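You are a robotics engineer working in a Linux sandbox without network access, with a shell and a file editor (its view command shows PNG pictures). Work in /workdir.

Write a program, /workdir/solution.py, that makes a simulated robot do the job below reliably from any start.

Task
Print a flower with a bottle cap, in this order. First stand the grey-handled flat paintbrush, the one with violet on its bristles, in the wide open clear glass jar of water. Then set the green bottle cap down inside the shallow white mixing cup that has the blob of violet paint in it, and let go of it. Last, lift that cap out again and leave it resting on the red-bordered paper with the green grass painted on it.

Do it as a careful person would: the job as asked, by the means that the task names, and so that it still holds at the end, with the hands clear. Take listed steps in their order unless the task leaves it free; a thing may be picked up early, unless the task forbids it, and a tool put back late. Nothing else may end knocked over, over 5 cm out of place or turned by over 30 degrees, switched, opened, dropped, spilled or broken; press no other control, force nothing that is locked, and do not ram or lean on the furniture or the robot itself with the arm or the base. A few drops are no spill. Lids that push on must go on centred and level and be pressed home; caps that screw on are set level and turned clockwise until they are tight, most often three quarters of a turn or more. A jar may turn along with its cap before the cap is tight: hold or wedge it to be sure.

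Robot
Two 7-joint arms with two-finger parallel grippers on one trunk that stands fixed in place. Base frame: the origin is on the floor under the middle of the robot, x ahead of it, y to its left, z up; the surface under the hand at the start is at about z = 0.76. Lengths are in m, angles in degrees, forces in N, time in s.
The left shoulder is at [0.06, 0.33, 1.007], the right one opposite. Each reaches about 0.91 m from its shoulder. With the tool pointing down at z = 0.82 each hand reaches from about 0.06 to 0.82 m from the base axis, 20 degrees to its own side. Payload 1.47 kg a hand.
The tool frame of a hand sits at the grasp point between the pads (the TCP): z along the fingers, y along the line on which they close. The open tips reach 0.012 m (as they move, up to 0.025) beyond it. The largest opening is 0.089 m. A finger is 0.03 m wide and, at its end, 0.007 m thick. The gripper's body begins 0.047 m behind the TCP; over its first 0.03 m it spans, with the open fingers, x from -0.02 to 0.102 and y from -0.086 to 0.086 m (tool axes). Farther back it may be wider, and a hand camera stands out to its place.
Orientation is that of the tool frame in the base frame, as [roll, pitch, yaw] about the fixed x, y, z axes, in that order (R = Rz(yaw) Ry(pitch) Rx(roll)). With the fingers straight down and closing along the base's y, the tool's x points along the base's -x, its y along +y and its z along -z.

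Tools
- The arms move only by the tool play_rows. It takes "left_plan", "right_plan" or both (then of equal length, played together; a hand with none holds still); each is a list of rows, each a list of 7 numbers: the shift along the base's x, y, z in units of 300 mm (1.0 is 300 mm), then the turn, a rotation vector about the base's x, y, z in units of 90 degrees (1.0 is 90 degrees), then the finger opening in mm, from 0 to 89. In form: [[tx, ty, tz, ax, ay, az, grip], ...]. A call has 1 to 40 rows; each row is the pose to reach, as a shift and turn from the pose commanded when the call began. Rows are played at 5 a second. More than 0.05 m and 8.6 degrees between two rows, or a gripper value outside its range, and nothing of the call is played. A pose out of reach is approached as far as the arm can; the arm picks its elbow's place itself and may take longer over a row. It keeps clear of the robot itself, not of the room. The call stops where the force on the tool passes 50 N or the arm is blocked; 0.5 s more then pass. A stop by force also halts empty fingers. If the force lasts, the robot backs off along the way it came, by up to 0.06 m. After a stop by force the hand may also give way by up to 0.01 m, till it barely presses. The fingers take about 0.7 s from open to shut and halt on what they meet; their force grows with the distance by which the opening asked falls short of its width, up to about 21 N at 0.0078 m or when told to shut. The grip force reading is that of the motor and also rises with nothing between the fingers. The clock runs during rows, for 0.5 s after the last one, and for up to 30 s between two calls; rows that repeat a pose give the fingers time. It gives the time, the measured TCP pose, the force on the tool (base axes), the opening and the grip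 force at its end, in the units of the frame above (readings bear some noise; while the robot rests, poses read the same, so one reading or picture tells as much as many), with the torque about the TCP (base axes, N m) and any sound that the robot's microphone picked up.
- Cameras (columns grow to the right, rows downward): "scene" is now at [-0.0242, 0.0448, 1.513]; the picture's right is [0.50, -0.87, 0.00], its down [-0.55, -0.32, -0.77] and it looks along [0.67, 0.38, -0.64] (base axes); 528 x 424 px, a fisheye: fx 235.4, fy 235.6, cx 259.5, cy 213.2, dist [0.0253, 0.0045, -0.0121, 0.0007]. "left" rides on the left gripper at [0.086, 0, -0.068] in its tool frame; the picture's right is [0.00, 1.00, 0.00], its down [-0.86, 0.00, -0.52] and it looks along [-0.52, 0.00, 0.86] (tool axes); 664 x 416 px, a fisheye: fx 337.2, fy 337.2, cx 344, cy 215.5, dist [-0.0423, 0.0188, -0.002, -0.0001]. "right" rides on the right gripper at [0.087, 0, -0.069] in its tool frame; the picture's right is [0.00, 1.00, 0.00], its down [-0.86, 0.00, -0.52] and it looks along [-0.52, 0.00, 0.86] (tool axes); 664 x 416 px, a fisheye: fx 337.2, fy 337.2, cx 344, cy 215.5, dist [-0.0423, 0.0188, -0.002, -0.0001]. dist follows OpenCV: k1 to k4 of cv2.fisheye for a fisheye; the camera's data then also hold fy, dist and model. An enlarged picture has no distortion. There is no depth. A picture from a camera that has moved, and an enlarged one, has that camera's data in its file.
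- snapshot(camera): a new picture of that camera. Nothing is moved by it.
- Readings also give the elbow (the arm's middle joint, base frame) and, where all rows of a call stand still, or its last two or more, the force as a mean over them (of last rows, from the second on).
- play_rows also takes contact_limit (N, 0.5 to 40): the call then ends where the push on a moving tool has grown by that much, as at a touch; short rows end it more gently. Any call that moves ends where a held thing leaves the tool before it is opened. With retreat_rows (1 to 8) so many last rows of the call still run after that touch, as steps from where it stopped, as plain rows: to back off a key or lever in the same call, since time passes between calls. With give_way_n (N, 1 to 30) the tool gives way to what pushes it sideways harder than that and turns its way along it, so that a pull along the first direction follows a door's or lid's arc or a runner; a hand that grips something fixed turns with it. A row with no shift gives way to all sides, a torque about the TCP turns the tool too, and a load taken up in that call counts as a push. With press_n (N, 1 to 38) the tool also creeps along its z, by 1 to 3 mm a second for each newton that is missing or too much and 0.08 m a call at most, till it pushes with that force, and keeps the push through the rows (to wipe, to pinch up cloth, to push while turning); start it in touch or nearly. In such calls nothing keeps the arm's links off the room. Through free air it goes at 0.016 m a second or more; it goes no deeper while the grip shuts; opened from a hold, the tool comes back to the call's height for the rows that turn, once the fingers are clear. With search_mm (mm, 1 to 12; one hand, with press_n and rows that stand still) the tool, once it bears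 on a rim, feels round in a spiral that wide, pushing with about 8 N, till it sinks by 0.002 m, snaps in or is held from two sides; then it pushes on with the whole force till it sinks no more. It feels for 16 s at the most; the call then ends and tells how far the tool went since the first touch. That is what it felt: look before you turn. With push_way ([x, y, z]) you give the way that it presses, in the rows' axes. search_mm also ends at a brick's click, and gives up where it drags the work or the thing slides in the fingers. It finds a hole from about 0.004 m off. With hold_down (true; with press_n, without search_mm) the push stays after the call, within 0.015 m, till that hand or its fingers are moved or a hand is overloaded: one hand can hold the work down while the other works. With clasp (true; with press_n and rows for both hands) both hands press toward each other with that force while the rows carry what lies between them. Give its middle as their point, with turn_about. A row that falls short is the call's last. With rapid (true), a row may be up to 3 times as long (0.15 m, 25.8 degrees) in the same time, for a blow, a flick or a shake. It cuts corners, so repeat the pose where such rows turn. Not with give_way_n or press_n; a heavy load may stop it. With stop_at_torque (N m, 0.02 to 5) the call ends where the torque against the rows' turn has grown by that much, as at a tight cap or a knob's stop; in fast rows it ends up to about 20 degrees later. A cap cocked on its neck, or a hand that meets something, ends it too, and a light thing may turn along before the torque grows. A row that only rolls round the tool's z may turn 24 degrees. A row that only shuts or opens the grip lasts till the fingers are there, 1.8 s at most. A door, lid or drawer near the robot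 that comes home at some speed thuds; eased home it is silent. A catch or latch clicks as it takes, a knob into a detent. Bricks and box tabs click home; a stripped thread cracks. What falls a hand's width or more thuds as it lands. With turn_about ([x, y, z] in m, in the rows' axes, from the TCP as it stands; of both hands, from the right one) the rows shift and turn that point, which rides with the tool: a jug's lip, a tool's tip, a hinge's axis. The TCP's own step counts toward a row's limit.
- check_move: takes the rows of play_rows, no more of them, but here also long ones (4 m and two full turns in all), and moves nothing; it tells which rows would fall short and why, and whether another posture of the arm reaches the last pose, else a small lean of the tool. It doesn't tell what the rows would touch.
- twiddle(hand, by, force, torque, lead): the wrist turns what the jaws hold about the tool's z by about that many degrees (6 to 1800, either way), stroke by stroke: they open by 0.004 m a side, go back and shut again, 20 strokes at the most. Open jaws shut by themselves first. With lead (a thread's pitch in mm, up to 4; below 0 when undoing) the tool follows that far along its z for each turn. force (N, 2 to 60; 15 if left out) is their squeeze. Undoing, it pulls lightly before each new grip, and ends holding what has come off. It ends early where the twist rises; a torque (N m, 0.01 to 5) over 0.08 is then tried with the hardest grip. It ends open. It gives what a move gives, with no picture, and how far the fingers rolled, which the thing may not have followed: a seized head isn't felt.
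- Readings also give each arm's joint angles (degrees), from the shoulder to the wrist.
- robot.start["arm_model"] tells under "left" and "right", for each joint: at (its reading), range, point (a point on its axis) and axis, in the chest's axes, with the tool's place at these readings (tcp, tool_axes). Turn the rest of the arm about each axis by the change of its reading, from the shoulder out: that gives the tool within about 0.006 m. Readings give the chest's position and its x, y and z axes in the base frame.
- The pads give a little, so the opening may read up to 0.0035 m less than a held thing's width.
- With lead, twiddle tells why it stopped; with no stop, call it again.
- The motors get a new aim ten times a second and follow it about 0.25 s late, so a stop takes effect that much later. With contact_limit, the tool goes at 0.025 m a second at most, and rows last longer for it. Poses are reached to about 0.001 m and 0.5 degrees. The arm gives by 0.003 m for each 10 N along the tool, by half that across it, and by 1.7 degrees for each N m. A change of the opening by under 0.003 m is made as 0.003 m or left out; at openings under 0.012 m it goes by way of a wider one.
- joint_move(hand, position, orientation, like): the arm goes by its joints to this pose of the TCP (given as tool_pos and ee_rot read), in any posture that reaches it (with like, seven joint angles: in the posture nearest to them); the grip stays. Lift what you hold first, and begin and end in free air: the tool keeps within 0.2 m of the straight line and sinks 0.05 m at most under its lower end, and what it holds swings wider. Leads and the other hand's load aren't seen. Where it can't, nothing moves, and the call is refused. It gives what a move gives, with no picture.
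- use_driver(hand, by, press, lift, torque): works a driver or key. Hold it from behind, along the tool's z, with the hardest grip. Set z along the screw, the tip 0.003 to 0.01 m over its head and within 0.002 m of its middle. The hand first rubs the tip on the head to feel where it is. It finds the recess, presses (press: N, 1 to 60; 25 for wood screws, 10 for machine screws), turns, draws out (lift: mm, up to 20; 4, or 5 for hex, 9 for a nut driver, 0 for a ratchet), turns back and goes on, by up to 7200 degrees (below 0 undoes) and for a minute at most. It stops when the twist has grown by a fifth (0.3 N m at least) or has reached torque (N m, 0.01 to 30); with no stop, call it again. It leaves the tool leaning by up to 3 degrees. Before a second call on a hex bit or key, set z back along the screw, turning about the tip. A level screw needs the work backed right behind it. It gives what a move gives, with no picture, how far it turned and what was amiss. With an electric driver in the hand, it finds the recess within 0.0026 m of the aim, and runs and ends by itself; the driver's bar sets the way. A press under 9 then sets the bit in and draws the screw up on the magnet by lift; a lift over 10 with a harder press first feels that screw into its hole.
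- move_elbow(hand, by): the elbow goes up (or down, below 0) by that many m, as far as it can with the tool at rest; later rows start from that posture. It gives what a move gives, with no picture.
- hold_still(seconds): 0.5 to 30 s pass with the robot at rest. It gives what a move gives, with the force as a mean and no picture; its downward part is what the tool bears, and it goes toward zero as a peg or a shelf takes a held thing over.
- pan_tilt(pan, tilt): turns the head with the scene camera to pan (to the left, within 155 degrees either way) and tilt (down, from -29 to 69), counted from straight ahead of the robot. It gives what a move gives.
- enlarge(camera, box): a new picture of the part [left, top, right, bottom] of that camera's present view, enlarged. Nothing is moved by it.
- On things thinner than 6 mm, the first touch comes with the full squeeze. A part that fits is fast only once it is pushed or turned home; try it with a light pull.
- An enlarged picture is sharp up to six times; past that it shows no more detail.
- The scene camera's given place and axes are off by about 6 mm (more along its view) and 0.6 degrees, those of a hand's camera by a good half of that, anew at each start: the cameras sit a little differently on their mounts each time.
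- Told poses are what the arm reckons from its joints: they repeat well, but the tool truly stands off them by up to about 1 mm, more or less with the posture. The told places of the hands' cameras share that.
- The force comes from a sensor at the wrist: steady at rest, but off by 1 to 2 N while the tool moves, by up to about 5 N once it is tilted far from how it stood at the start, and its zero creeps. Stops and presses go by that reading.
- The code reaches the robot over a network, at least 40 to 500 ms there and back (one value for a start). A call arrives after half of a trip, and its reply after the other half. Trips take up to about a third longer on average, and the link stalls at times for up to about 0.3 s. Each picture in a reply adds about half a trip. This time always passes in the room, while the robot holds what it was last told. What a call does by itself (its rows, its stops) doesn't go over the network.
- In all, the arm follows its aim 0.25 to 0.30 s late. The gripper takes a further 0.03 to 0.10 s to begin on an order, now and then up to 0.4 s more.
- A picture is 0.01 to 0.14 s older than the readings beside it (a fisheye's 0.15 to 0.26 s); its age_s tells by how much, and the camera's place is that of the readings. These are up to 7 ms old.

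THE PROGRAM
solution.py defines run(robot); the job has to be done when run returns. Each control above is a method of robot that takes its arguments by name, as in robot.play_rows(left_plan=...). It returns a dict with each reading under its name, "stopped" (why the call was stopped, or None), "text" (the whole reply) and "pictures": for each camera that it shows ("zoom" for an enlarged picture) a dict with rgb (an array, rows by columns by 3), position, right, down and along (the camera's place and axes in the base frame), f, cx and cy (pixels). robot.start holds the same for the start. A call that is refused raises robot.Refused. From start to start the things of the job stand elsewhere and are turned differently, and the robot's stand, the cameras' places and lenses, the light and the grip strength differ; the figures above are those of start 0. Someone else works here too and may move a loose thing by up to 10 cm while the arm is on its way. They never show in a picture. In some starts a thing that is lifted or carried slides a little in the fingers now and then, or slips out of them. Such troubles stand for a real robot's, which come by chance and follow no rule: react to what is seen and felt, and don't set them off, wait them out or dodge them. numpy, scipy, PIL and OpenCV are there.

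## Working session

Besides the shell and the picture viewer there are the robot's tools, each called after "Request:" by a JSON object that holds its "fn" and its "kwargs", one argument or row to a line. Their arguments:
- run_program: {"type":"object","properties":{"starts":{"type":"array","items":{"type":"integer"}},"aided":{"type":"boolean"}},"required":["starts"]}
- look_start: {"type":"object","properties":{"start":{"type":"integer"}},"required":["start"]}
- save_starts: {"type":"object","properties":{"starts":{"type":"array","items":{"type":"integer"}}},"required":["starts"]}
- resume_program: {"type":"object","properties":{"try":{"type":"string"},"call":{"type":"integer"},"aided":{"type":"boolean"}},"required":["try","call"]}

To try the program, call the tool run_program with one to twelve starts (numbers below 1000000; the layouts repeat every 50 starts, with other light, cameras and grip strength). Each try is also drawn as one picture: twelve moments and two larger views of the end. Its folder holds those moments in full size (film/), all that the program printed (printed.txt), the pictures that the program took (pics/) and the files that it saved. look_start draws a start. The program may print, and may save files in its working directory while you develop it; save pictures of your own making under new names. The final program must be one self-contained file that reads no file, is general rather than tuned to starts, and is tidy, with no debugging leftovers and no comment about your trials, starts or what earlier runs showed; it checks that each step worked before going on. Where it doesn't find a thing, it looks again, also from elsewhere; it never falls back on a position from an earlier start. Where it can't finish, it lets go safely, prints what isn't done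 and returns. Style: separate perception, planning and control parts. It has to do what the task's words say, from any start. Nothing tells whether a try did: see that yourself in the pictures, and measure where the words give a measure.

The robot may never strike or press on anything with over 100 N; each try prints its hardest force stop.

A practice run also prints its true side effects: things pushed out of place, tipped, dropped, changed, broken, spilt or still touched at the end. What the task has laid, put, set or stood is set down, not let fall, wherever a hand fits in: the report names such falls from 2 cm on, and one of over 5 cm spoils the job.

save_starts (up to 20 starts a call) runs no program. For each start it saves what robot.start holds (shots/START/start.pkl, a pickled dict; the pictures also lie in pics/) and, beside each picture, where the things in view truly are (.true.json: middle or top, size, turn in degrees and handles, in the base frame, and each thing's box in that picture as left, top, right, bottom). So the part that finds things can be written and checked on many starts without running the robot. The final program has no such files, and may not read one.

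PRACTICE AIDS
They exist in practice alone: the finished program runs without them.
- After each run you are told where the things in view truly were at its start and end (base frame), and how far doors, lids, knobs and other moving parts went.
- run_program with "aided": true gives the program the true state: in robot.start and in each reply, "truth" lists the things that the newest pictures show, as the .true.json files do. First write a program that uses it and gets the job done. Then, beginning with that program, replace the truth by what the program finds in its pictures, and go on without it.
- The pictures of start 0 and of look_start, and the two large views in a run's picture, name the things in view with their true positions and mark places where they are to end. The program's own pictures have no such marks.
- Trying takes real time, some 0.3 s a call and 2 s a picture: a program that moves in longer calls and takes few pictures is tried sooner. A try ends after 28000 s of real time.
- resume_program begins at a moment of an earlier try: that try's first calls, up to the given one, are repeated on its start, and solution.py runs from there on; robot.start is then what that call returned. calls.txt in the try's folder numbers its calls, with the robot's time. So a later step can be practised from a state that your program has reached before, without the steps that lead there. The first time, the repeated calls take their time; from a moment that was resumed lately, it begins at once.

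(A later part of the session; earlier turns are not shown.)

```bash
cd /workdir; mkdir -p dev view; cat > dev/truth.py <<'E'
import json,glob,pickle
def truth(s):
    T={}
    for c in ('scene','left','right'):
        for t in json.load(open(f'/workdir/shots/{s}/pics/000_{c}.true.json'))['things']:
            T[t['name']]=t
    return T
def start(s): return pickle.load(open(f'/workdir/shots/{s}/start.pkl','rb'))
if __name__=='__main__':
    for s in range(30):
        T=truth(s); d=start(s)
        print('--',s,d['left_tool_pos'],d['right_tool_pos'],d['head pan, tilt'])
        for n,t in sorted(T.items()):
            print('   ',n,t['centre'],t.get('size',t.get('own_corners')),t.get('yaw'),t.get('tilt'),t.get('foot_top_z'))
E
python3 dev/truth.py
python3 - <<'E'
import cv2,numpy as np
for k in range(5):
    ims=[]
    for s in range(k*6,k*6+6):
        r=[cv2.imread(f'/workdir/shots/{s}/pics/000_{c}.png') for c in ('right','left')]
        im=np.hstack(r); cv2.putText(im,str(s),(10,30),0,1,(0,0,255),2); ims.append(im)
    cv2.imwrite(f'/workdir/view/m{k}a.png',np.vstack(ims[:3]))
    cv2.imwrite(f'/workdir/view/m{k}b.png',np.vstack(ims[3:]))
E
```

```text
-- 0 [0.3555, 0.1644, 1.1673] [0.3647, -0.1429, 1.1112] [29.9, 39.7]
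    bottle cap [0.449, 0.388, 0.766] [0.028, 0.028, 0.013] -7.0 0 [0.76, 0.773]
    grass painting [0.611, 0.099, 0.76] [[0.537, 0.203, 0.76], [0.54, -0.008, 0.76], [0.688, -0.005, 0.76], [0.687, 0.205, 0.76]] None None None
    mixing cup [0.583, 0.013, 0.775] [0.085, 0.085, 0.03] -90.0 0 [0.76, 0.791]
    spare mixing cup [0.61, -0.205, 0.775] [0.085, 0.085, 0.03] -50.0 0 [0.76, 0.79]
    water jar [0.804, -0.168, 0.804] [0.068, 0.068, 0.088] 31.0 0 [0.76, 0.848]
    wide flat paintbrush [0.563, -0.021, 0.794] [0.187, 0.009, 0.008] 66.0 1 [0.788, 0.8]
-- 1 [0.3572, 0.159, 1.1486] [0.3788, -0.1001, 1.1253] [13.3, 66.6]
    bottle cap [0.391, 0.46, 0.766] [0.028, 0.028, 0.013] -170.0 0 [0.76, 0.773]
    grass painting [0.561, 0.1, 0.76] [[0.487, 0.203, 0.76], [0.49, -0.008, 0.76], [0.638, -0.004, 0.76], [0.637, 0.205, 0.76]] None None None
    mixing cup [0.533, 0.013, 0.775] [0.085, 0.085, 0.03] -90.0 0 [0.76, 0.791]
    spare mixing cup [0.56, -0.205, 0.775] [0.085, 0.085, 0.03] -50.0 0 [0.76, 0.79]
    violet paint jar [0.555, 0.083, 0.779] [0.031, 0.031, 0.038] -98.0 0 [0.76, 0.798]
    water jar [0.757, -0.345, 0.804] [0.068, 0.068, 0.088] -149.0 0 [0.76, 0.848]
    wide flat paintbrush [0.513, -0.021, 0.794] [0.187, 0.009, 0.008] 66.0 1 [0.788, 0.8]
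-- 2 [0.4259, 0.1815, 1.0685] [0.3687, -0.1327, 1.1307] [-1.6, 36.7]
    blank drawing sheet [0.595, 0.435, 0.76] [[0.514, 0.534, 0.76], [0.529, 0.325, 0.76], [0.676, 0.335, 0.76], [0.662, 0.545, 0.76]] None None None
    bottle cap [0.564, 0.176, 0.766] [0.028, 0.028, 0.013] -163.0 0 [0.76, 0.773]
    grass painting [0.611, 0.049, 0.76] [[0.537, 0.153, 0.76], [0.54, -0.058, 0.76], [0.688, -0.055, 0.76], [0.687, 0.155, 0.76]] None None None
    mixing cup [0.581, -0.037, 0.776] [0.085, 0.085, 0.03] -90.0 0 [0.76, 0.791]
    paint jar lid [0.715, 0.235, 0.794] [0.029, 0.029, 0.01] -80.0 0 [0.789, 0.799]
    spare mixing cup [0.61, -0.255, 0.775] [0.085, 0.085, 0.03] -50.0 0 [0.76, 0.79]
    violet paint jar [0.605, 0.033, 0.779] [0.031, 0.031, 0.038] -98.0 0 [0.76, 0.798]
    water jar [0.758, -0.116, 0.804] [0.068, 0.068, 0.088] -14.0 0 [0.76, 0.848]
    white paint jar [0.715, 0.235, 0.779] [0.031, 0.031, 0.038] -80.0 0 [0.76, 0.798]
    wide flat paintbrush [0.563, -0.071, 0.794] [0.187, 0.009, 0.008] 65.0 1 [0.788, 0.801]
-- 3 [0.3588, 0.1572, 1.0885] [0.3642, -0.1424, 1.1602] [-4.2, 40.1]
    bottle cap [0.731, 0.353, 0.766] [0.028, 0.028, 0.013] -117.0 0 [0.76, 0.773]
    grass painting [0.611, 0.099, 0.76] [[0.537, 0.203, 0.76], [0.54, -0.008, 0.76], [0.688, -0.005, 0.76], [0.687, 0.205, 0.76]] None None None
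    mixing cup [0.583, 0.013, 0.775] [0.085, 0.085, 0.03] -90.0 0 [0.76, 0.791]
    violet paint jar [0.605, 0.083, 0.779] [0.031, 0.031, 0.038] -98.0 0 [0.76, 0.798]
    water jar [0.737, -0.085, 0.804] [0.068, 0.068, 0.088] 136.0 0 [0.76, 0.848]
    wide flat paintbrush [0.563, -0.021, 0.794] [0.187, 0.009, 0.008] 66.0 1 [0.788, 0.8]
-- 4 [0.3658, 0.1383, 1.1037] [0.346, -0.1841, 1.103] [0.8, 36.5]
    bottle cap [0.491, 0.154, 0.766] [0.028, 0.028, 0.013] -91.0 0 [0.76, 0.773]
    grass painting [0.611, 0.0, 0.76] [[0.537, 0.103, 0.76], [0.54, -0.108, 0.76], [0.688, -0.104, 0.76], [0.687, 0.105, 0.76]] None None None
    mixing cup [0.583, -0.087, 0.775] [0.085, 0.085, 0.03] -90.0 0 [0.76, 0.791]
    paint jar lid [0.64, 0.215, 0.765] [0.029, 0.029, 0.01] -70.0 180 [0.76, 0.77]
    spare mixing cup [0.61, -0.305, 0.775] [0.085, 0.085, 0.03] -50.0 0 [0.76, 0.79]
    violet paint jar [0.605, -0.017, 0.779] [0.031, 0.031, 0.038] -98.0 0 [0.76, 0.798]
    water jar [0.801, -0.203, 0.804] [0.068, 0.068, 0.088] -61.0 0 [0.76, 0.848]
    wide flat paintbrush [0.563, -0.121, 0.794] [0.187, 0.009, 0.008] 66.0 1 [0.788, 0.8]
-- 5 [0.3618, 0.1493, 1.1527] [0.3578, -0.1601, 1.1528] [15.7, 68.0]
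    bottle cap [0.331, 0.269, 0.766] [0.028, 0.028, 0.013] 141.0 0 [0.76, 0.773]
    grass painting [0.561, -0.001, 0.76] [[0.487, 0.103, 0.76], [0.49, -0.108, 0.76], [0.638, -0.105, 0.76], [0.637, 0.105, 0.76]] None None None
    mixing cup [0.533, -0.087, 0.775] [0.085, 0.085, 0.03] -90.0 0 [0.76, 0.791]
    violet paint jar [0.555, -0.017, 0.779] [0.031, 0.031, 0.038] -98.0 0 [0.76, 0.798]
    water jar [0.772, -0.29, 0.804] [0.068, 0.068, 0.088] 98.0 0 [0.76, 0.848]
    wide flat paintbrush [0.513, -0.121, 0.794] [0.187, 0.009, 0.008] 66.0 1 [0.788, 0.8]
-- 6 [0.3998, 0.2325, 1.1028] [0.3778, -0.1023, 1.1217] [7.3, 45.0]
    blank drawing sheet [0.545, 0.485, 0.76] [[0.464, 0.585, 0.76], [0.479, 0.375, 0.76], [0.626, 0.385, 0.76], [0.611, 0.595, 0.76]] None None None
    bottle cap [0.438, 0.517, 0.766] [0.028, 0.028, 0.013] 155.0 0 [0.76, 0.773]
    grass painting [0.561, 0.1, 0.76] [[0.487, 0.203, 0.76], [0.49, -0.008, 0.76], [0.638, -0.004, 0.76], [0.637, 0.205, 0.76]] None None None
    mixing cup [0.533, 0.013, 0.775] [0.085, 0.085, 0.03] -90.0 0 [0.76, 0.791]
    paint jar lid [0.665, 0.285, 0.794] [0.029, 0.029, 0.01] -80.0 0 [0.789, 0.799]
    round paintbrush [0.572, -0.3, 0.771] [0.18, 0.006, 0.006] 0.0 6 [0.759, 0.782]
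    spare mixing cup [0.56, -0.205, 0.775] [0.085, 0.085, 0.03] -50.0 0 [0.76, 0.79]
    violet paint jar [0.555, 0.083, 0.779] [0.031, 0.031, 0.038] -98.0 0 [0.76, 0.798]
    water jar [0.757, -0.285, 0.804] [0.068, 0.068, 0.088] 152.0 0 [0.76, 0.848]
    white paint jar [0.665, 0.285, 0.779] [0.031, 0.031, 0.038] -80.0 0 [0.76, 0.798]
    wide flat paintbrush [0.513, -0.021, 0.794] [0.187, 0.009, 0.008] 66.0 1 [0.788, 0.8]
-- 7 [0.3588, 0.1575, 1.1006] [0.3611, -0.1528, 1.134] [-16.0, 30.8]
    bottle cap [0.479, 0.101, 0.766] [0.028, 0.028, 0.013] 120.0 0 [0.76, 0.773]
    grass painting [0.611, 0.099, 0.76] [[0.537, 0.203, 0.76], [0.54, -0.008, 0.76], [0.688, -0.005, 0.76], [0.687, 0.205, 0.76]] None None None
    mixing cup [0.583, 0.013, 0.775] [0.085, 0.085, 0.03] -90.0 0 [0.76, 0.791]
    spare mixing cup [0.61, -0.205, 0.775] [0.085, 0.085, 0.03] -50.0 0 [0.76, 0.79]
    violet paint jar [0.605, 0.083, 0.779] [0.031, 0.031, 0.038] -98.0 0 [0.76, 0.798]
    water jar [0.814, -0.345, 0.804] [0.068, 0.068, 0.088] -95.0 0 [0.76, 0.848]
    wide flat paintbrush [0.563, -0.021, 0.794] [0.187, 0.009, 0.008] 66.0 1 [0.788, 0.8]
-- 8 [0.3457, 0.1836, 1.1676] [0.3639, -0.1445, 1.1526] [-4.0, 65.6]
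    bottle cap [0.429, 0.117, 0.766] [0.028, 0.028, 0.013] 29.0 0 [0.76, 0.773]
    grass painting [0.611, 0.099, 0.76] [[0.537, 0.203, 0.76], [0.54, -0.008, 0.76], [0.688, -0.005, 0.76], [0.687, 0.205, 0.76]] None None None
    mixing cup [0.583, 0.013, 0.775] [0.085, 0.085, 0.03] -90.0 0 [0.76, 0.791]
    water jar [0.804, -0.154, 0.804] [0.068, 0.068, 0.088] -151.0 0 [0.76, 0.848]
    wide flat paintbrush [0.563, -0.021, 0.794] [0.187, 0.009, 0.008] 66.0 1 [0.788, 0.8]
-- 9 [0.3758, 0.1091, 1.1032] [0.3595, -0.1547, 1.1004] [10.5, 45.4]
    bottle cap [0.481, 0.063, 0.766] [0.028, 0.028, 0.013] -61.0 0 [0.76, 0.773]
    grass painting [0.661, 0.049, 0.76] [[0.587, 0.153, 0.76], [0.59, -0.058, 0.76], [0.738, -0.055, 0.76], [0.737, 0.155, 0.76]] None None None
    mixing cup [0.633, -0.037, 0.775] [0.085, 0.085, 0.03] -90.0 0 [0.76, 0.791]
    violet paint jar [0.655, 0.033, 0.779] [0.031, 0.031, 0.038] -98.0 0 [0.76, 0.798]
    water jar [0.842, -0.313, 0.804] [0.068, 0.068, 0.088] 97.0 0 [0.76, 0.848]
    wide flat paintbrush [0.613, -0.071, 0.794] [0.187, 0.009, 0.008] 66.0 1 [0.788, 0.8]
-- 10 [0.3606, 0.1539, 1.1296] [0.3378, -0.1988, 1.1367] [-4.6, 40.5]
    bottle cap [0.436, 0.156, 0.766] [0.028, 0.028, 0.013] -102.0 0 [0.76, 0.773]
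    grass painting [0.611, 0.049, 0.76] [[0.537, 0.153, 0.76], [0.54, -0.058, 0.76], [0.688, -0.055, 0.76], [0.687, 0.155, 0.76]] None None None
    mixing cup [0.583, -0.037, 0.775] [0.085, 0.085, 0.03] -90.0 0 [0.76, 0.791]
    violet paint jar [0.605, 0.033, 0.779] [0.031, 0.031, 0.038] -98.0 0 [0.76, 0.798]
    water jar [0.807, -0.375, 0.804] [0.068, 0.068, 0.088] -123.0 0 [0.76, 0.848]
    wide flat paintbrush [0.563, -0.071, 0.794] [0.187, 0.009, 0.008] 66.0 1 [0.788, 0.8]
-- 11 [0.3389, 0.1959, 1.1418] [0.3575, -0.1588, 1.1135] [7.3, 65.5]
    bottle cap [0.512, 0.296, 0.766] [0.028, 0.028, 0.013] 58.0 0 [0.76, 0.773]
    grass painting [0.661, 0.099, 0.76] [[0.587, 0.203, 0.76], [0.59, -0.008, 0.76], [0.738, -0.005, 0.76], [0.737, 0.205, 0.76]] None None None
    mixing cup [0.633, 0.013, 0.775] [0.085, 0.085, 0.03] -90.0 0 [0.76, 0.791]
    water jar [0.832, -0.274, 0.804] [0.068, 0.068, 0.088] 6.0 0 [0.76, 0.848]
    wide flat paintbrush [0.613, -0.021, 0.794] [0.187, 0.009, 0.008] 66.0 1 [0.788, 0.8]
-- 12 [0.372, 0.1222, 1.0925] [0.3317, -0.2087, 1.1305] [-15.9, 46.7]
    bottle cap [0.462, 0.213, 0.766] [0.028, 0.028, 0.013] 44.0 0 [0.76, 0.773]
    grass painting [0.661, -0.001, 0.76] [[0.587, 0.103, 0.76], [0.59, -0.108, 0.76], [0.738, -0.105, 0.76], [0.737, 0.105, 0.76]] None None None
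    mixing cup [0.633, -0.087, 0.775] [0.085, 0.085, 0.03] -90.0 0 [0.76, 0.791]
    violet paint jar [0.655, -0.017, 0.779] [0.031, 0.031, 0.038] -98.0 0 [0.76, 0.798]
    water jar [0.779, -0.312, 0.804] [0.068, 0.068, 0.088] 61.0 0 [0.76, 0.848]
    wide flat paintbrush [0.613, -0.121, 0.794] [0.187, 0.009, 0.008] 66.0 1 [0.788, 0.8]
-- 13 [0.3784, 0.1005, 1.115] [0.3597, -0.1548, 1.135] [-8.8, 26.8]
    bottle cap [0.513, 0.089, 0.766] [0.028, 0.028, 0.013] -167.0 0 [0.76, 0.773]
    grass painting [0.661, 0.049, 0.76] [[0.587, 0.153, 0.76], [0.59, -0.058, 0.76], [0.738, -0.055, 0.76], [0.737, 0.155, 0.76]] None None None
    mixing cup [0.633, -0.037, 0.775] [0.085, 0.085, 0.03] -90.0 0 [0.76, 0.791]
    violet paint jar [0.655, 0.033, 0.779] [0.031, 0.031, 0.038] -98.0 0 [0.76, 0.798]
    water jar [0.859, -0.198, 0.804] [0.068, 0.068, 0.088] -60.0 0 [0.76, 0.848]
    wide flat paintbrush [0.613, -0.071, 0.794] [0.187, 0.009, 0.008] 66.0 1 [0.788, 0.8]
-- 14 [0.4367, 0.153, 1.0695] [0.3558, -0.1637, 1.1123] [9.5, 53.7]
    blank drawing sheet [0.545, 0.435, 0.76] [[0.464, 0.535, 0.76], [0.479, 0.325, 0.76], [0.626, 0.335, 0.76], [0.611, 0.545, 0.76]] None None None
    bottle cap [0.467, 0.058, 0.766] [0.028, 0.028, 0.013] 115.0 0 [0.76, 0.773]
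    grass painting [0.561, 0.05, 0.76] [[0.487, 0.153, 0.76], [0.49, -0.058, 0.76], [0.638, -0.054, 0.76], [0.637, 0.155, 0.76]] None None None
    green paint jar [0.763, 0.155, 0.781] [0.031, 0.031, 0.038] -82.0 0 [0.762, 0.8]
    mixing cup [0.532, -0.037, 0.775] [0.085, 0.085, 0.03] -90.0 1 [0.76, 0.791]
    paint jar lid [0.763, 0.055, 0.796] [0.029, 0.029, 0.01] -70.0 0 [0.791, 0.801]
    red paint jar [0.763, 0.105, 0.781] [0.031, 0.031, 0.038] -104.0 0 [0.762, 0.8]
    spare mixing cup [0.56, -0.255, 0.775] [0.085, 0.085, 0.03] -50.0 0 [0.76, 0.79]
    violet paint jar [0.555, 0.033, 0.779] [0.031, 0.031, 0.038] -98.0 0 [0.76, 0.798]
    water jar [0.712, -0.091, 0.804] [0.068, 0.068, 0.088] 109.0 0 [0.76, 0.848]
    white paint jar [0.665, 0.235, 0.779] [0.031, 0.031, 0.038] -80.0 0 [0.76, 0.798]
    wide flat paintbrush [0.513, -0.071, 0.794] [0.187, 0.009, 0.008] 65.0 1 [0.788, 0.799]
-- 15 [0.3611, 0.1513, 1.0963] [0.4146, -0.2051, 1.0928] [20.5, 30.2]
    bottle cap [0.412, 0.158, 0.766] [0.028, 0.028, 0.013] 155.0 0 [0.76, 0.773]
    brush rest [0.675, -0.37, 0.77] [0.09, 0.022, 0.021] -90.0 0 [0.76, 0.781]
    fine liner brush [0.62, -0.39, 0.77] [0.177, 0.005, 0.005] 0.0 6 [0.759, 0.781]
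    grass painting [0.611, 0.049, 0.76] [[0.537, 0.153, 0.76], [0.54, -0.058, 0.76], [0.688, -0.055, 0.76], [0.687, 0.155, 0.76]] None None None
    mixing cup [0.583, -0.037, 0.775] [0.085, 0.085, 0.03] -90.0 0 [0.76, 0.791]
    paint jar lid [0.64, 0.265, 0.765] [0.029, 0.029, 0.01] -70.0 180 [0.76, 0.77]
    round paintbrush [0.622, -0.35, 0.771] [0.18, 0.006, 0.006] 0.0 6 [0.759, 0.782]
    spare mixing cup [0.61, -0.255, 0.775] [0.085, 0.085, 0.03] -50.0 0 [0.76, 0.79]
    violet paint jar [0.605, 0.033, 0.779] [0.031, 0.031, 0.038] -98.0 0 [0.76, 0.798]
    water jar [0.776, -0.28, 0.804] [0.068, 0.068, 0.088] 42.0 0 [0.76, 0.848]
    wide flat paintbrush [0.563, -0.071, 0.794] [0.187, 0.009, 0.008] 66.0 1 [0.788, 0.8]
-- 16 [0.37, 0.1272, 1.1186] [0.3217, -0.2235, 1.1532] [-25.3, 36.3]
    bottle cap [0.391, 0.153, 0.766] [0.028, 0.028, 0.013] 50.0 0 [0.76, 0.773]
    grass painting [0.611, -0.001, 0.76] [[0.537, 0.103, 0.76], [0.54, -0.108, 0.76], [0.688, -0.105, 0.76], [0.687, 0.105, 0.76]] None None None
    mixing cup [0.583, -0.087, 0.775] [0.085, 0.085, 0.03] -90.0 0 [0.76, 0.791]
    violet paint jar [0.605, -0.017, 0.779] [0.031, 0.031, 0.038] -98.0 0 [0.76, 0.798]
    water jar [0.792, -0.445, 0.804] [0.068, 0.068, 0.088] 14.0 0 [0.76, 0.848]
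    wide flat paintbrush [0.563, -0.121, 0.794] [0.187, 0.009, 0.008] 66.0 1 [0.788, 0.8]
-- 17 [0.3788, 0.1023, 1.1526] [0.3668, -0.1361, 1.077] [-20.6, 55.7]
    bottle cap [0.375, 0.303, 0.766] [0.028, 0.028, 0.013] -24.0 0 [0.76, 0.773]
    grass painting [0.611, -0.001, 0.76] [[0.537, 0.103, 0.76], [0.54, -0.108, 0.76], [0.688, -0.105, 0.76], [0.687, 0.105, 0.76]] None None None
    mixing cup [0.583, -0.087, 0.775] [0.085, 0.085, 0.03] -90.0 0 [0.76, 0.791]
    spare mixing cup [0.61, -0.305, 0.775] [0.085, 0.085, 0.03] -50.0 0 [0.76, 0.79]
    violet paint jar [0.605, -0.017, 0.779] [0.031, 0.031, 0.038] -98.0 0 [0.76, 0.798]
    water jar [0.777, -0.213, 0.804] [0.068, 0.068, 0.088] 63.0 0 [0.76, 0.848]
    wide flat paintbrush [0.563, -0.121, 0.794] [0.187, 0.009, 0.008] 66.0 1 [0.788, 0.8]
-- 18 [0.3998, 0.2337, 1.0904] [0.3754, -0.111, 1.1214] [2.6, 37.1]
    blank drawing sheet [0.595, 0.435, 0.76] [[0.514, 0.534, 0.76], [0.529, 0.325, 0.76], [0.676, 0.335, 0.76], [0.662, 0.545, 0.76]] None None None
    bottle cap [0.368, 0.371, 0.766] [0.028, 0.028, 0.013] 8.0 0 [0.76, 0.773]
    grass painting [0.611, 0.049, 0.76] [[0.537, 0.153, 0.76], [0.54, -0.058, 0.76], [0.688, -0.055, 0.76], [0.687, 0.155, 0.76]] None None None
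    mixing cup [0.583, -0.037, 0.775] [0.085, 0.085, 0.03] -90.0 0 [0.76, 0.791]
    paint jar lid [0.715, 0.235, 0.794] [0.029, 0.029, 0.01] -80.0 0 [0.789, 0.799]
    spare mixing cup [0.61, -0.255, 0.775] [0.085, 0.085, 0.03] -50.0 0 [0.76, 0.79]
    violet paint jar [0.605, 0.033, 0.779] [0.031, 0.031, 0.038] -98.0 0 [0.76, 0.798]
    water jar [0.78, -0.143, 0.804] [0.068, 0.068, 0.088] -25.0 0 [0.76, 0.848]
    white paint jar [0.715, 0.235, 0.779] [0.031, 0.031, 0.038] -80.0 0 [0.76, 0.798]
    wide flat paintbrush [0.563, -0.071, 0.794] [0.187, 0.009, 0.008] 66.0 1 [0.788, 0.8]
-- 19 [0.3619, 0.151, 1.1067] [0.3655, -0.1387, 1.1259] [17.9, 47.5]
    bottle cap [0.33, 0.231, 0.766] [0.028, 0.028, 0.013] 140.0 0 [0.76, 0.773]
    grass painting [0.611, 0.049, 0.76] [[0.537, 0.153, 0.76], [0.54, -0.058, 0.76], [0.688, -0.055, 0.76], [0.687, 0.155, 0.76]] None None None
    mixing cup [0.583, -0.037, 0.775] [0.085, 0.085, 0.03] -90.0 0 [0.76, 0.791]
    spare mixing cup [0.61, -0.255, 0.775] [0.085, 0.085, 0.03] -50.0 0 [0.76, 0.79]
    violet paint jar [0.605, 0.033, 0.779] [0.031, 0.031, 0.038] -98.0 0 [0.76, 0.798]
    water jar [0.714, -0.142, 0.804] [0.068, 0.068, 0.088] -87.0 0 [0.76, 0.848]
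    wide flat paintbrush [0.563, -0.071, 0.794] [0.187, 0.009, 0.008] 66.0 1 [0.788, 0.8]
-- 20 [0.3733, 0.1175, 1.1481] [0.3424, -0.1897, 1.1325] [-5.7, 48.0]
    bottle cap [0.444, 0.08, 0.766] [0.028, 0.028, 0.013] 102.0 0 [0.76, 0.773]
    grass painting [0.611, -0.001, 0.76] [[0.537, 0.103, 0.76], [0.54, -0.108, 0.76], [0.688, -0.105, 0.76], [0.687, 0.105, 0.76]] None None None
    mixing cup [0.583, -0.087, 0.775] [0.085, 0.085, 0.03] -90.0 0 [0.76, 0.791]
    water jar [0.749, -0.211, 0.804] [0.068, 0.068, 0.088] -139.0 0 [0.76, 0.848]
    wide flat paintbrush [0.563, -0.121, 0.794] [0.187, 0.009, 0.008] 66.0 1 [0.788, 0.8]
-- 21 [0.4205, 0.1939, 1.0692] [0.3747, -0.113, 1.0792] [22.5, 57.8]
    blank drawing sheet [0.545, 0.485, 0.76] [[0.464, 0.584, 0.76], [0.479, 0.375, 0.76], [0.626, 0.385, 0.76], [0.612, 0.595, 0.76]] None None None
    bottle cap [0.354, 0.27, 0.766] [0.028, 0.028, 0.013] -150.0 0 [0.76, 0.773]
    fine liner brush [0.57, -0.34, 0.77] [0.177, 0.005, 0.005] 0.0 6 [0.759, 0.781]
    grass painting [0.561, 0.099, 0.76] [[0.487, 0.203, 0.76], [0.49, -0.008, 0.76], [0.638, -0.005, 0.76], [0.637, 0.205, 0.76]] None None None
    mixing cup [0.533, 0.013, 0.775] [0.085, 0.085, 0.03] -90.0 0 [0.76, 0.791]
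    paint jar lid [0.763, 0.105, 0.796] [0.029, 0.029, 0.01] -70.0 0 [0.791, 0.801]
    round paintbrush [0.572, -0.3, 0.771] [0.18, 0.006, 0.006] 0.0 6 [0.759, 0.782]
    spare mixing cup [0.56, -0.205, 0.775] [0.085, 0.085, 0.03] -50.0 0 [0.76, 0.79]
    violet paint jar [0.555, 0.083, 0.779] [0.031, 0.031, 0.038] -98.0 0 [0.76, 0.798]
    water jar [0.746, -0.041, 0.804] [0.068, 0.068, 0.088] 86.0 0 [0.76, 0.848]
    white paint jar [0.665, 0.285, 0.779] [0.031, 0.031, 0.038] -80.0 0 [0.76, 0.798]
    wide flat paintbrush [0.513, -0.021, 0.794] [0.187, 0.009, 0.008] 66.0 1 [0.788, 0.8]
-- 22 [0.3555, 0.1645, 1.1286] [0.3445, -0.1861, 1.1586] [0.6, 47.4]
    bottle cap [0.71, 0.353, 0.766] [0.028, 0.028, 0.013] -36.0 0 [0.76, 0.773]
    grass painting [0.561, -0.001, 0.76] [[0.487, 0.103, 0.76], [0.49, -0.108, 0.76], [0.638, -0.105, 0.76], [0.637, 0.105, 0.76]] None None None
    mixing cup [0.533, -0.087, 0.775] [0.085, 0.085, 0.03] -90.0 0 [0.76, 0.791]
    paint jar lid [0.59, 0.215, 0.765] [0.029, 0.029, 0.01] -70.0 180 [0.76, 0.77]
    violet paint jar [0.555, -0.017, 0.779] [0.031, 0.031, 0.038] -98.0 0 [0.76, 0.798]
    water jar [0.938, -0.252, 0.804] [0.068, 0.068, 0.088] 171.0 0 [0.76, 0.848]
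    wide flat paintbrush [0.513, -0.121, 0.794] [0.187, 0.009, 0.008] 66.0 1 [0.788, 0.8]
-- 23 [0.3751, 0.1099, 1.1087] [0.4203, -0.1934, 1.0795] [-8.2, 63.9]
    bottle cap [0.514, 0.142, 0.766] [0.028, 0.028, 0.013] 113.0 0 [0.76, 0.773]
    brush rest [0.625, -0.42, 0.77] [0.09, 0.022, 0.021] -90.0 0 [0.76, 0.781]
    fine liner brush [0.57, -0.44, 0.77] [0.177, 0.005, 0.005] 0.0 6 [0.759, 0.781]
    grass painting [0.561, -0.001, 0.76] [[0.487, 0.103, 0.76], [0.49, -0.108, 0.76], [0.638, -0.105, 0.76], [0.637, 0.105, 0.76]] None None None
    mixing cup [0.533, -0.087, 0.775] [0.085, 0.085, 0.03] -90.0 0 [0.76, 0.791]
    paint jar lid [0.665, 0.185, 0.794] [0.029, 0.029, 0.01] -80.0 0 [0.789, 0.799]
    round paintbrush [0.572, -0.4, 0.771] [0.18, 0.006, 0.006] 0.0 6 [0.759, 0.782]
    spare mixing cup [0.56, -0.305, 0.775] [0.085, 0.085, 0.03] -50.0 0 [0.76, 0.79]
    violet paint jar [0.555, -0.017, 0.779] [0.031, 0.031, 0.038] -98.0 0 [0.76, 0.798]
    water jar [0.942, -0.229, 0.804] [0.068, 0.068, 0.088] -19.0 0 [0.76, 0.848]
    white paint jar [0.665, 0.185, 0.779] [0.031, 0.031, 0.038] -80.0 0 [0.76, 0.798]
    wide flat paintbrush [0.513, -0.121, 0.794] [0.187, 0.009, 0.008] 66.0 1 [0.788, 0.8]
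-- 24 [0.3515, 0.1731, 1.0998] [0.3789, -0.0976, 1.1238] [13.9, 36.0]
    bottle cap [0.281, 0.352, 0.766] [0.028, 0.028, 0.013] 27.0 0 [0.76, 0.773]
    grass painting [0.561, 0.1, 0.76] [[0.487, 0.203, 0.76], [0.49, -0.008, 0.76], [0.638, -0.004, 0.76], [0.637, 0.205, 0.76]] None None None
    mixing cup [0.533, 0.013, 0.775] [0.085, 0.085, 0.03] -90.0 0 [0.76, 0.791]
    paint jar lid [0.59, 0.315, 0.765] [0.029, 0.029, 0.01] -70.0 180 [0.76, 0.77]
    spare mixing cup [0.56, -0.205, 0.775] [0.085, 0.085, 0.03] -50.0 0 [0.76, 0.79]
    violet paint jar [0.555, 0.083, 0.779] [0.031, 0.031, 0.038] -98.0 0 [0.76, 0.798]
    water jar [0.778, -0.068, 0.804] [0.068, 0.068, 0.088] 7.0 0 [0.76, 0.848]
    wide flat paintbrush [0.513, -0.021, 0.794] [0.187, 0.009, 0.008] 66.0 1 [0.788, 0.8]
-- 25 [0.3654, 0.1409, 1.1558] [0.426, -0.1812, 1.072] [-0.4, 62.5]
    bottle cap [0.45, 0.089, 0.766] [0.028, 0.028, 0.013] 73.0 0 [0.76, 0.773]
    fine liner brush [0.62, -0.44, 0.77] [0.177, 0.005, 0.005] 0.0 6 [0.759, 0.781]
    grass painting [0.611, -0.001, 0.76] [[0.537, 0.103, 0.76], [0.54, -0.108, 0.76], [0.688, -0.105, 0.76], [0.687, 0.105, 0.76]] None None None
    mixing cup [0.583, -0.087, 0.775] [0.085, 0.085, 0.03] -90.0 0 [0.76, 0.791]
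    round paintbrush [0.622, -0.4, 0.771] [0.18, 0.006, 0.006] 0.0 6 [0.759, 0.782]
    spare mixing cup [0.61, -0.305, 0.775] [0.085, 0.085, 0.03] -50.0 0 [0.76, 0.79]
    violet paint jar [0.605, -0.017, 0.779] [0.031, 0.031, 0.038] -98.0 0 [0.76, 0.798]
    water jar [0.796, -0.166, 0.804] [0.068, 0.068, 0.088] 101.0 0 [0.76, 0.848]
    wide flat paintbrush [0.563, -0.121, 0.794] [0.187, 0.009, 0.008] 66.0 1 [0.788, 0.8]
-- 26 [0.4189, 0.1972, 1.0954] [0.3648, -0.1439, 1.1059] [3.3, 44.1]
    blank drawing sheet [0.645, 0.385, 0.76] [[0.564, 0.484, 0.76], [0.579, 0.275, 0.76], [0.726, 0.285, 0.76], [0.712, 0.495, 0.76]] None None None
    bottle cap [0.452, 0.269, 0.766] [0.028, 0.028, 0.013] 23.0 0 [0.76, 0.773]
    grass painting [0.661, -0.001, 0.76] [[0.587, 0.103, 0.76], [0.59, -0.108, 0.76], [0.738, -0.105, 0.76], [0.737, 0.105, 0.76]] None None None
    mixing cup [0.633, -0.087, 0.775] [0.085, 0.085, 0.03] -90.0 0 [0.76, 0.791]
    paint jar lid [0.69, 0.215, 0.765] [0.029, 0.029, 0.01] -70.0 180 [0.76, 0.77]
    water jar [0.866, -0.151, 0.804] [0.068, 0.068, 0.088] 84.0 0 [0.76, 0.848]
    wide flat paintbrush [0.613, -0.121, 0.794] [0.187, 0.009, 0.008] 66.0 1 [0.788, 0.8]
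-- 27 [0.3793, 0.0966, 1.1575] [0.345, -0.185, 1.1616] [-24.8, 35.1]
    bottle cap [0.514, 0.05, 0.766] [0.028, 0.028, 0.013] 25.0 0 [0.76, 0.773]
    grass painting [0.661, 0.05, 0.76] [[0.587, 0.153, 0.76], [0.59, -0.058, 0.76], [0.738, -0.054, 0.76], [0.737, 0.155, 0.76]] None None None
    mixing cup [0.633, -0.037, 0.775] [0.085, 0.085, 0.03] -90.0 0 [0.76, 0.791]
    water jar [0.867, -0.374, 0.804] [0.068, 0.068, 0.088] 1.0 0 [0.76, 0.848]
    wide flat paintbrush [0.613, -0.071, 0.794] [0.187, 0.009, 0.008] 66.0 1 [0.788, 0.8]
-- 28 [0.4076, 0.2199, 1.0843] [0.3545, -0.1664, 1.1311] [4.5, 30.6]
    blank drawing sheet [0.545, 0.435, 0.76] [[0.464, 0.534, 0.76], [0.479, 0.325, 0.76], [0.626, 0.335, 0.76], [0.612, 0.545, 0.76]] None None None
    bottle cap [0.698, 0.355, 0.766] [0.028, 0.028, 0.013] 113.0 0 [0.76, 0.773]
    grass painting [0.561, 0.049, 0.76] [[0.487, 0.153, 0.76], [0.49, -0.058, 0.76], [0.638, -0.055, 0.76], [0.637, 0.155, 0.76]] None None None
    mixing cup [0.533, -0.037, 0.775] [0.085, 0.085, 0.03] -90.0 0 [0.76, 0.791]
    paint jar lid [0.665, 0.235, 0.794] [0.029, 0.029, 0.01] -80.0 0 [0.789, 0.799]
    spare mixing cup [0.56, -0.255, 0.775] [0.085, 0.085, 0.03] -50.0 0 [0.76, 0.79]
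    violet paint jar [0.555, 0.033, 0.779] [0.031, 0.031, 0.038] -98.0 0 [0.76, 0.798]
    water jar [0.761, -0.132, 0.804] [0.068, 0.068, 0.088] -114.0 0 [0.76, 0.848]
    white paint jar [0.665, 0.235, 0.779] [0.031, 0.031, 0.038] -80.0 0 [0.76, 0.798]
    wide flat paintbrush [0.513, -0.071, 0.794] [0.187, 0.009, 0.008] 66.0 1 [0.788, 0.8]
-- 29 [0.3699, 0.1288, 1.121] [0.3398, -0.1946, 1.1484] [10.8, 41.3]
    bottle cap [0.716, 0.131, 0.766] [0.028, 0.028, 0.013] 138.0 0 [0.76, 0.773]
    grass painting [0.611, -0.001, 0.76] [[0.537, 0.103, 0.76], [0.54, -0.108, 0.76], [0.688, -0.105, 0.76], [0.687, 0.105, 0.76]] None None None
    mixing cup [0.583, -0.087, 0.775] [0.085, 0.085, 0.03] -90.0 0 [0.76, 0.791]
    violet paint jar [0.605, -0.017, 0.779] [0.031, 0.031, 0.038] -98.0 0 [0.76, 0.798]
    water jar [0.82, -0.27, 0.804] [0.068, 0.068, 0.088] 147.0 0 [0.76, 0.848]
    wide flat paintbrush [0.563, -0.121, 0.794] [0.187, 0.009, 0.008] 66.0 1 [0.788, 0.8]
```

View /workdir/view/m0a.png

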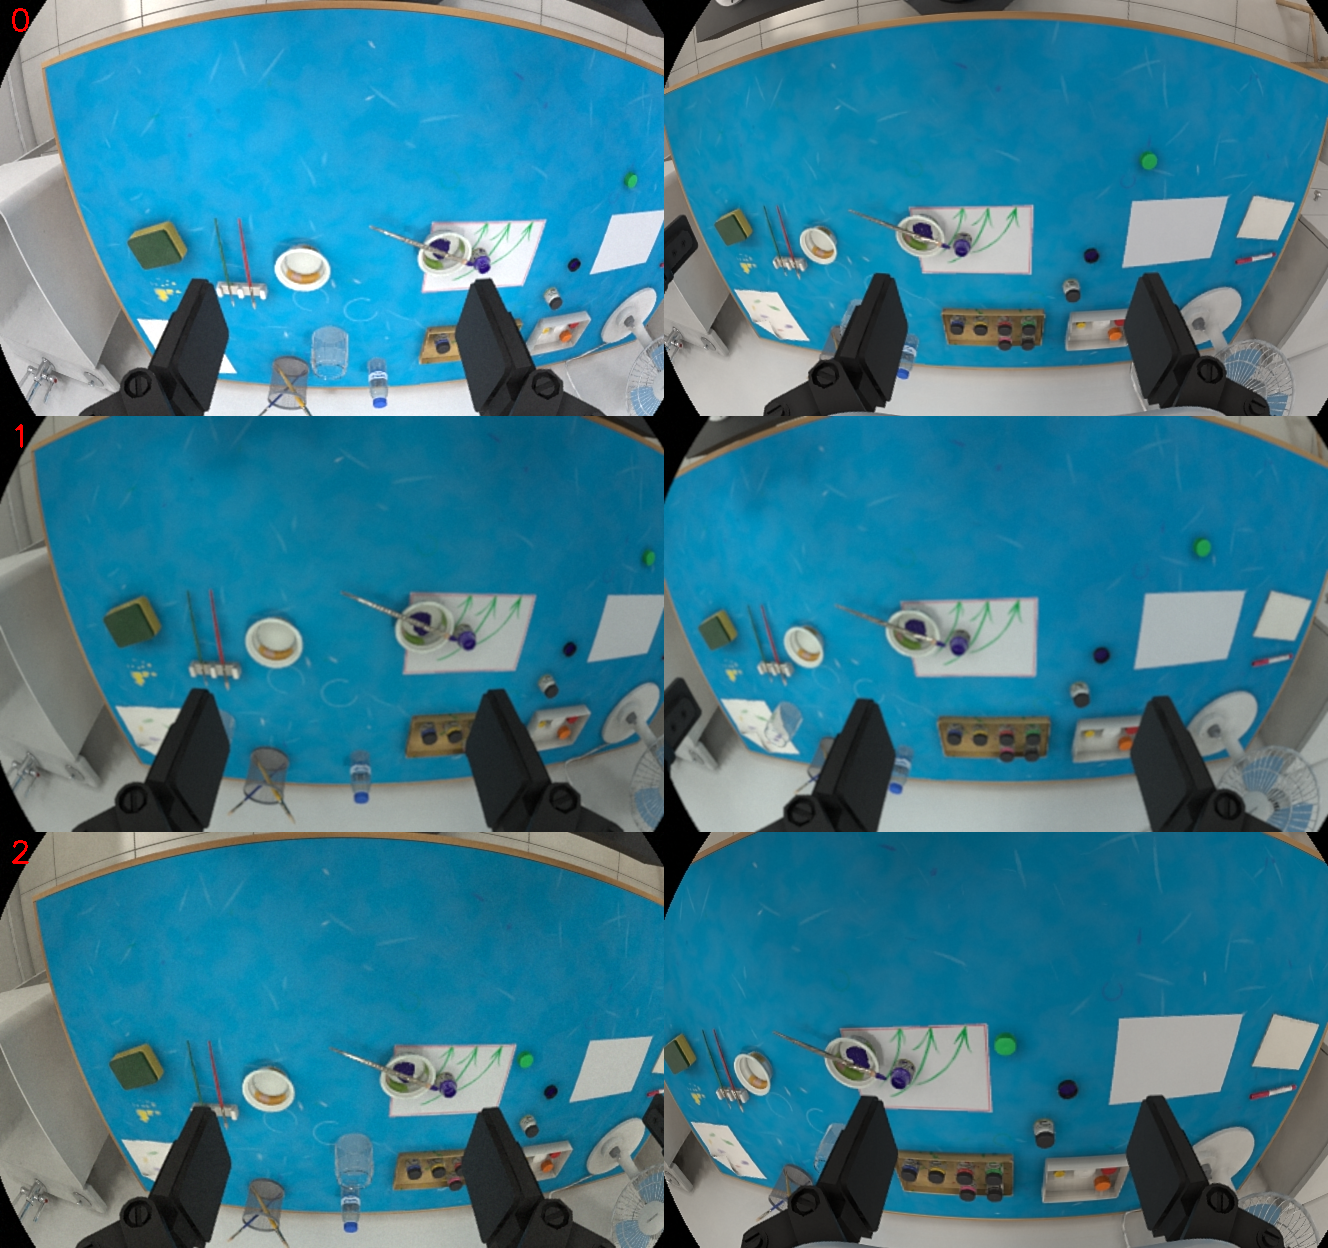

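View /workdir/view/m0b.png

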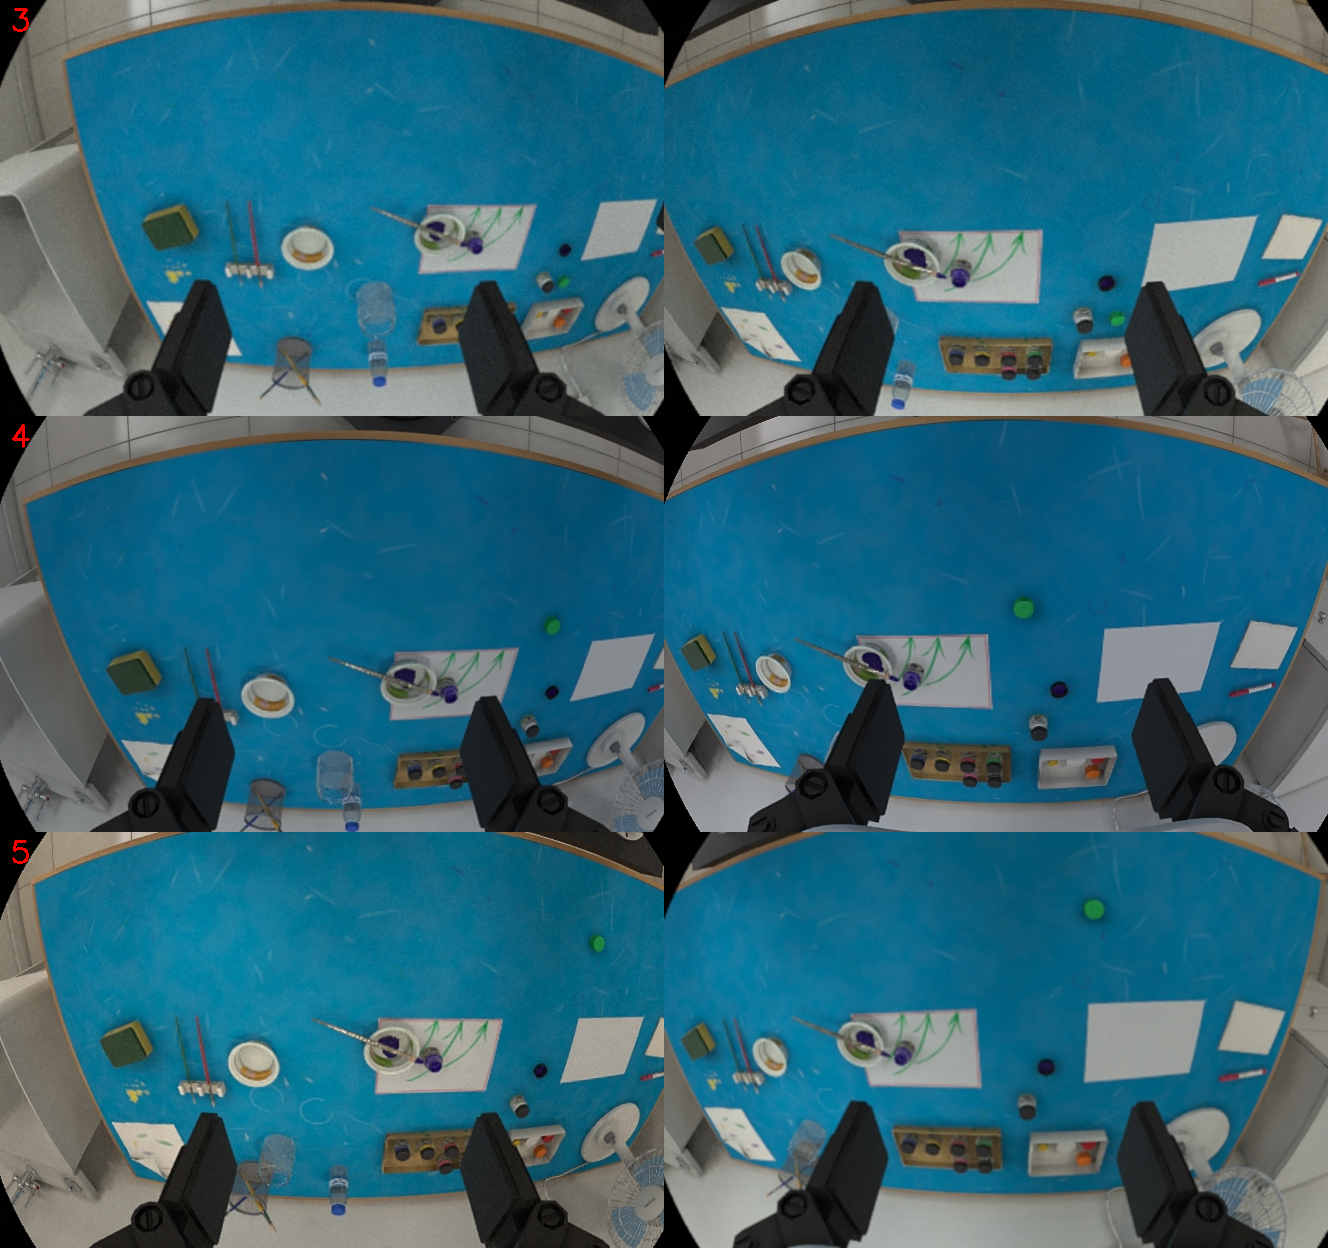

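View /workdir/view/m3b.png

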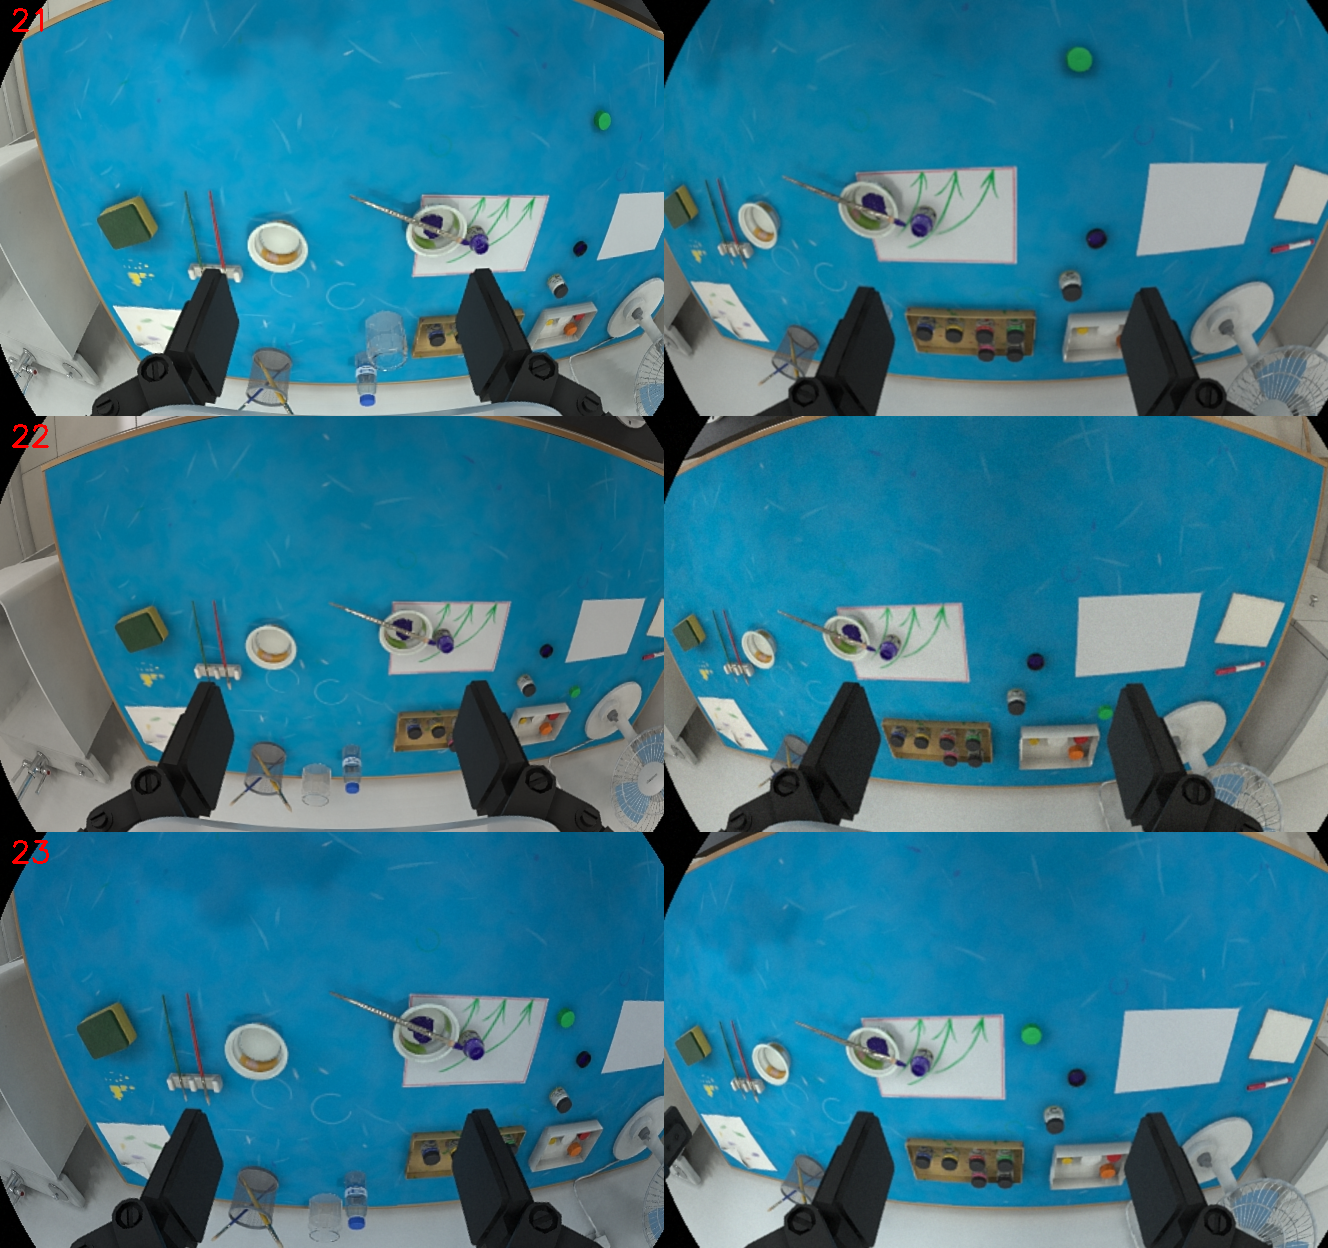

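```bash
cd /workdir; cat > dev/base.py <<'E'
import numpy as np, cv2, pickle
from scipy.spatial.transform import Rotation as Rot

def frame(heading, lean=0.0):
    """tool pointing down; camera behind, looking toward heading; lean tips the fingers toward heading"""
    return (Rot.from_euler('z',heading,degrees=True)*Rot.from_euler('y',-lean,degrees=True)*Rot.from_euler('y',180,degrees=True)).as_matrix()

class Bot:
    def __init__(s,robot):
        s.r=robot; s.last=dict(robot.start); s.grip={'left':89.,'right':89.}; s.log=[]
    def upd(s,rep):
        s.last.update({k:v for k,v in rep.items() if k!='pictures'}); return rep
    def pose(s,h):
        return np.array(s.last[h+'_tool_pos']),Rot.from_euler('xyz',s.last[h+'_ee_rot'],degrees=True).as_matrix()
    def rows(s,h,p,R=None,grip=None,step=0.04,turn=8.0):
        p0,R0=s.pose(h)
        R=R0 if R is None else R
        g=s.grip[h] if grip is None else grip
        d=np.array(p)-p0; rv=Rot.from_matrix(R@R0.T).as_rotvec(degrees=True)
        n=int(max(1,np.ceil(np.linalg.norm(d)/step),np.ceil(np.linalg.norm(rv)/turn)))
        return [[*map(float,d*k/n/0.3),*map(float,rv*k/n/90),float(g)] for k in range(1,n+1)]
    def go(s,h,p,R=None,grip=None,step=0.04,hold=1,**kw):
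        rows=s.rows(h,p,R,grip,step); rows+= [rows[-1]]*hold
        if grip is not None: s.grip[h]=grip
        rep=s.upd(s.r.play_rows(**{h+'_plan':rows[:40]},**kw))
        p1,R1=s.pose(h)
        print(h,'go',np.round(p,4),'err',np.round((p1-p)*1000,1),'stop',rep['stopped'],'pics',list(rep.get('pictures',{})),'q',rep.get(h+'_joint angles'),'F',rep.get(h+'_contact_force'),'open',rep.get(h+'_opening'),rep.get(h+'_grip_force'))
        return rep
    def snap(s,c,tag=''):
        rep=s.upd(s.r.snapshot(camera=c)); s.log.append((tag,c,rep)); return rep
    def zoom(s,c,box,tag=''):
        rep=s.upd(s.r.enlarge(camera=c,box=box)); s.log.append((tag,c,rep)); return rep
    def dump(s):
        pickle.dump(s.log,open('log.pkl','wb'))
def T(rep):
    return {t['name']:t for t in rep.get('truth',[])}
E
cat dev/base.py > solution.py; cat >> solution.py <<'E'
def run(robot):
    b=Bot(robot); t=T(robot.start)
    print(robot.start['truth'])
    cup=np.array(t['mixing cup']['centre']); jar=np.array(t['water jar']['centre']); cap=np.array(t['bottle cap']['centre']); br=np.array(t['wide flat paintbrush']['centre'])
    r=b.go('left',[cap[0],cap[1],0.86],frame(0)); print(r['text'])
    r=b.snap('left','cap'); print(r['text'])
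    r=b.zoom('left',[264,140,424,280],'cap'); print(r['text'], {k:(v if k!='rgb' else v.shape) for k,v in r['pictures']['zoom'].items()})
    b.go('right',[br[0],br[1],0.90],frame(0))
    b.snap('right','brush')
    b.zoom('right',[244,120,484,270],'brush')
    b.go('right',[cup[0],cup[1],0.86],frame(0,-15))
    b.snap('right','cup')
    b.zoom('right',[244,120,444,270],'cup')
    b.go('right',[cup[0]-0.04,cup[1]-0.05,0.90],frame(30,25))
    b.snap('right','cupside')
    b.zoom('right',[200,60,500,260],'cupside')
    b.go('right',[jar[0]-0.12,jar[1],0.97],frame(0,15))
    b.snap('right','jar')
    b.zoom('right',[244,120,444,290],'jar')
    b.go('right',[jar[0]-0.10,jar[1],0.93],frame(0,50))
    b.snap('right','jar2')
    b.zoom('right',[224,60,464,290],'jar2')
    b.dump()
E
```

```text
(no output)
```

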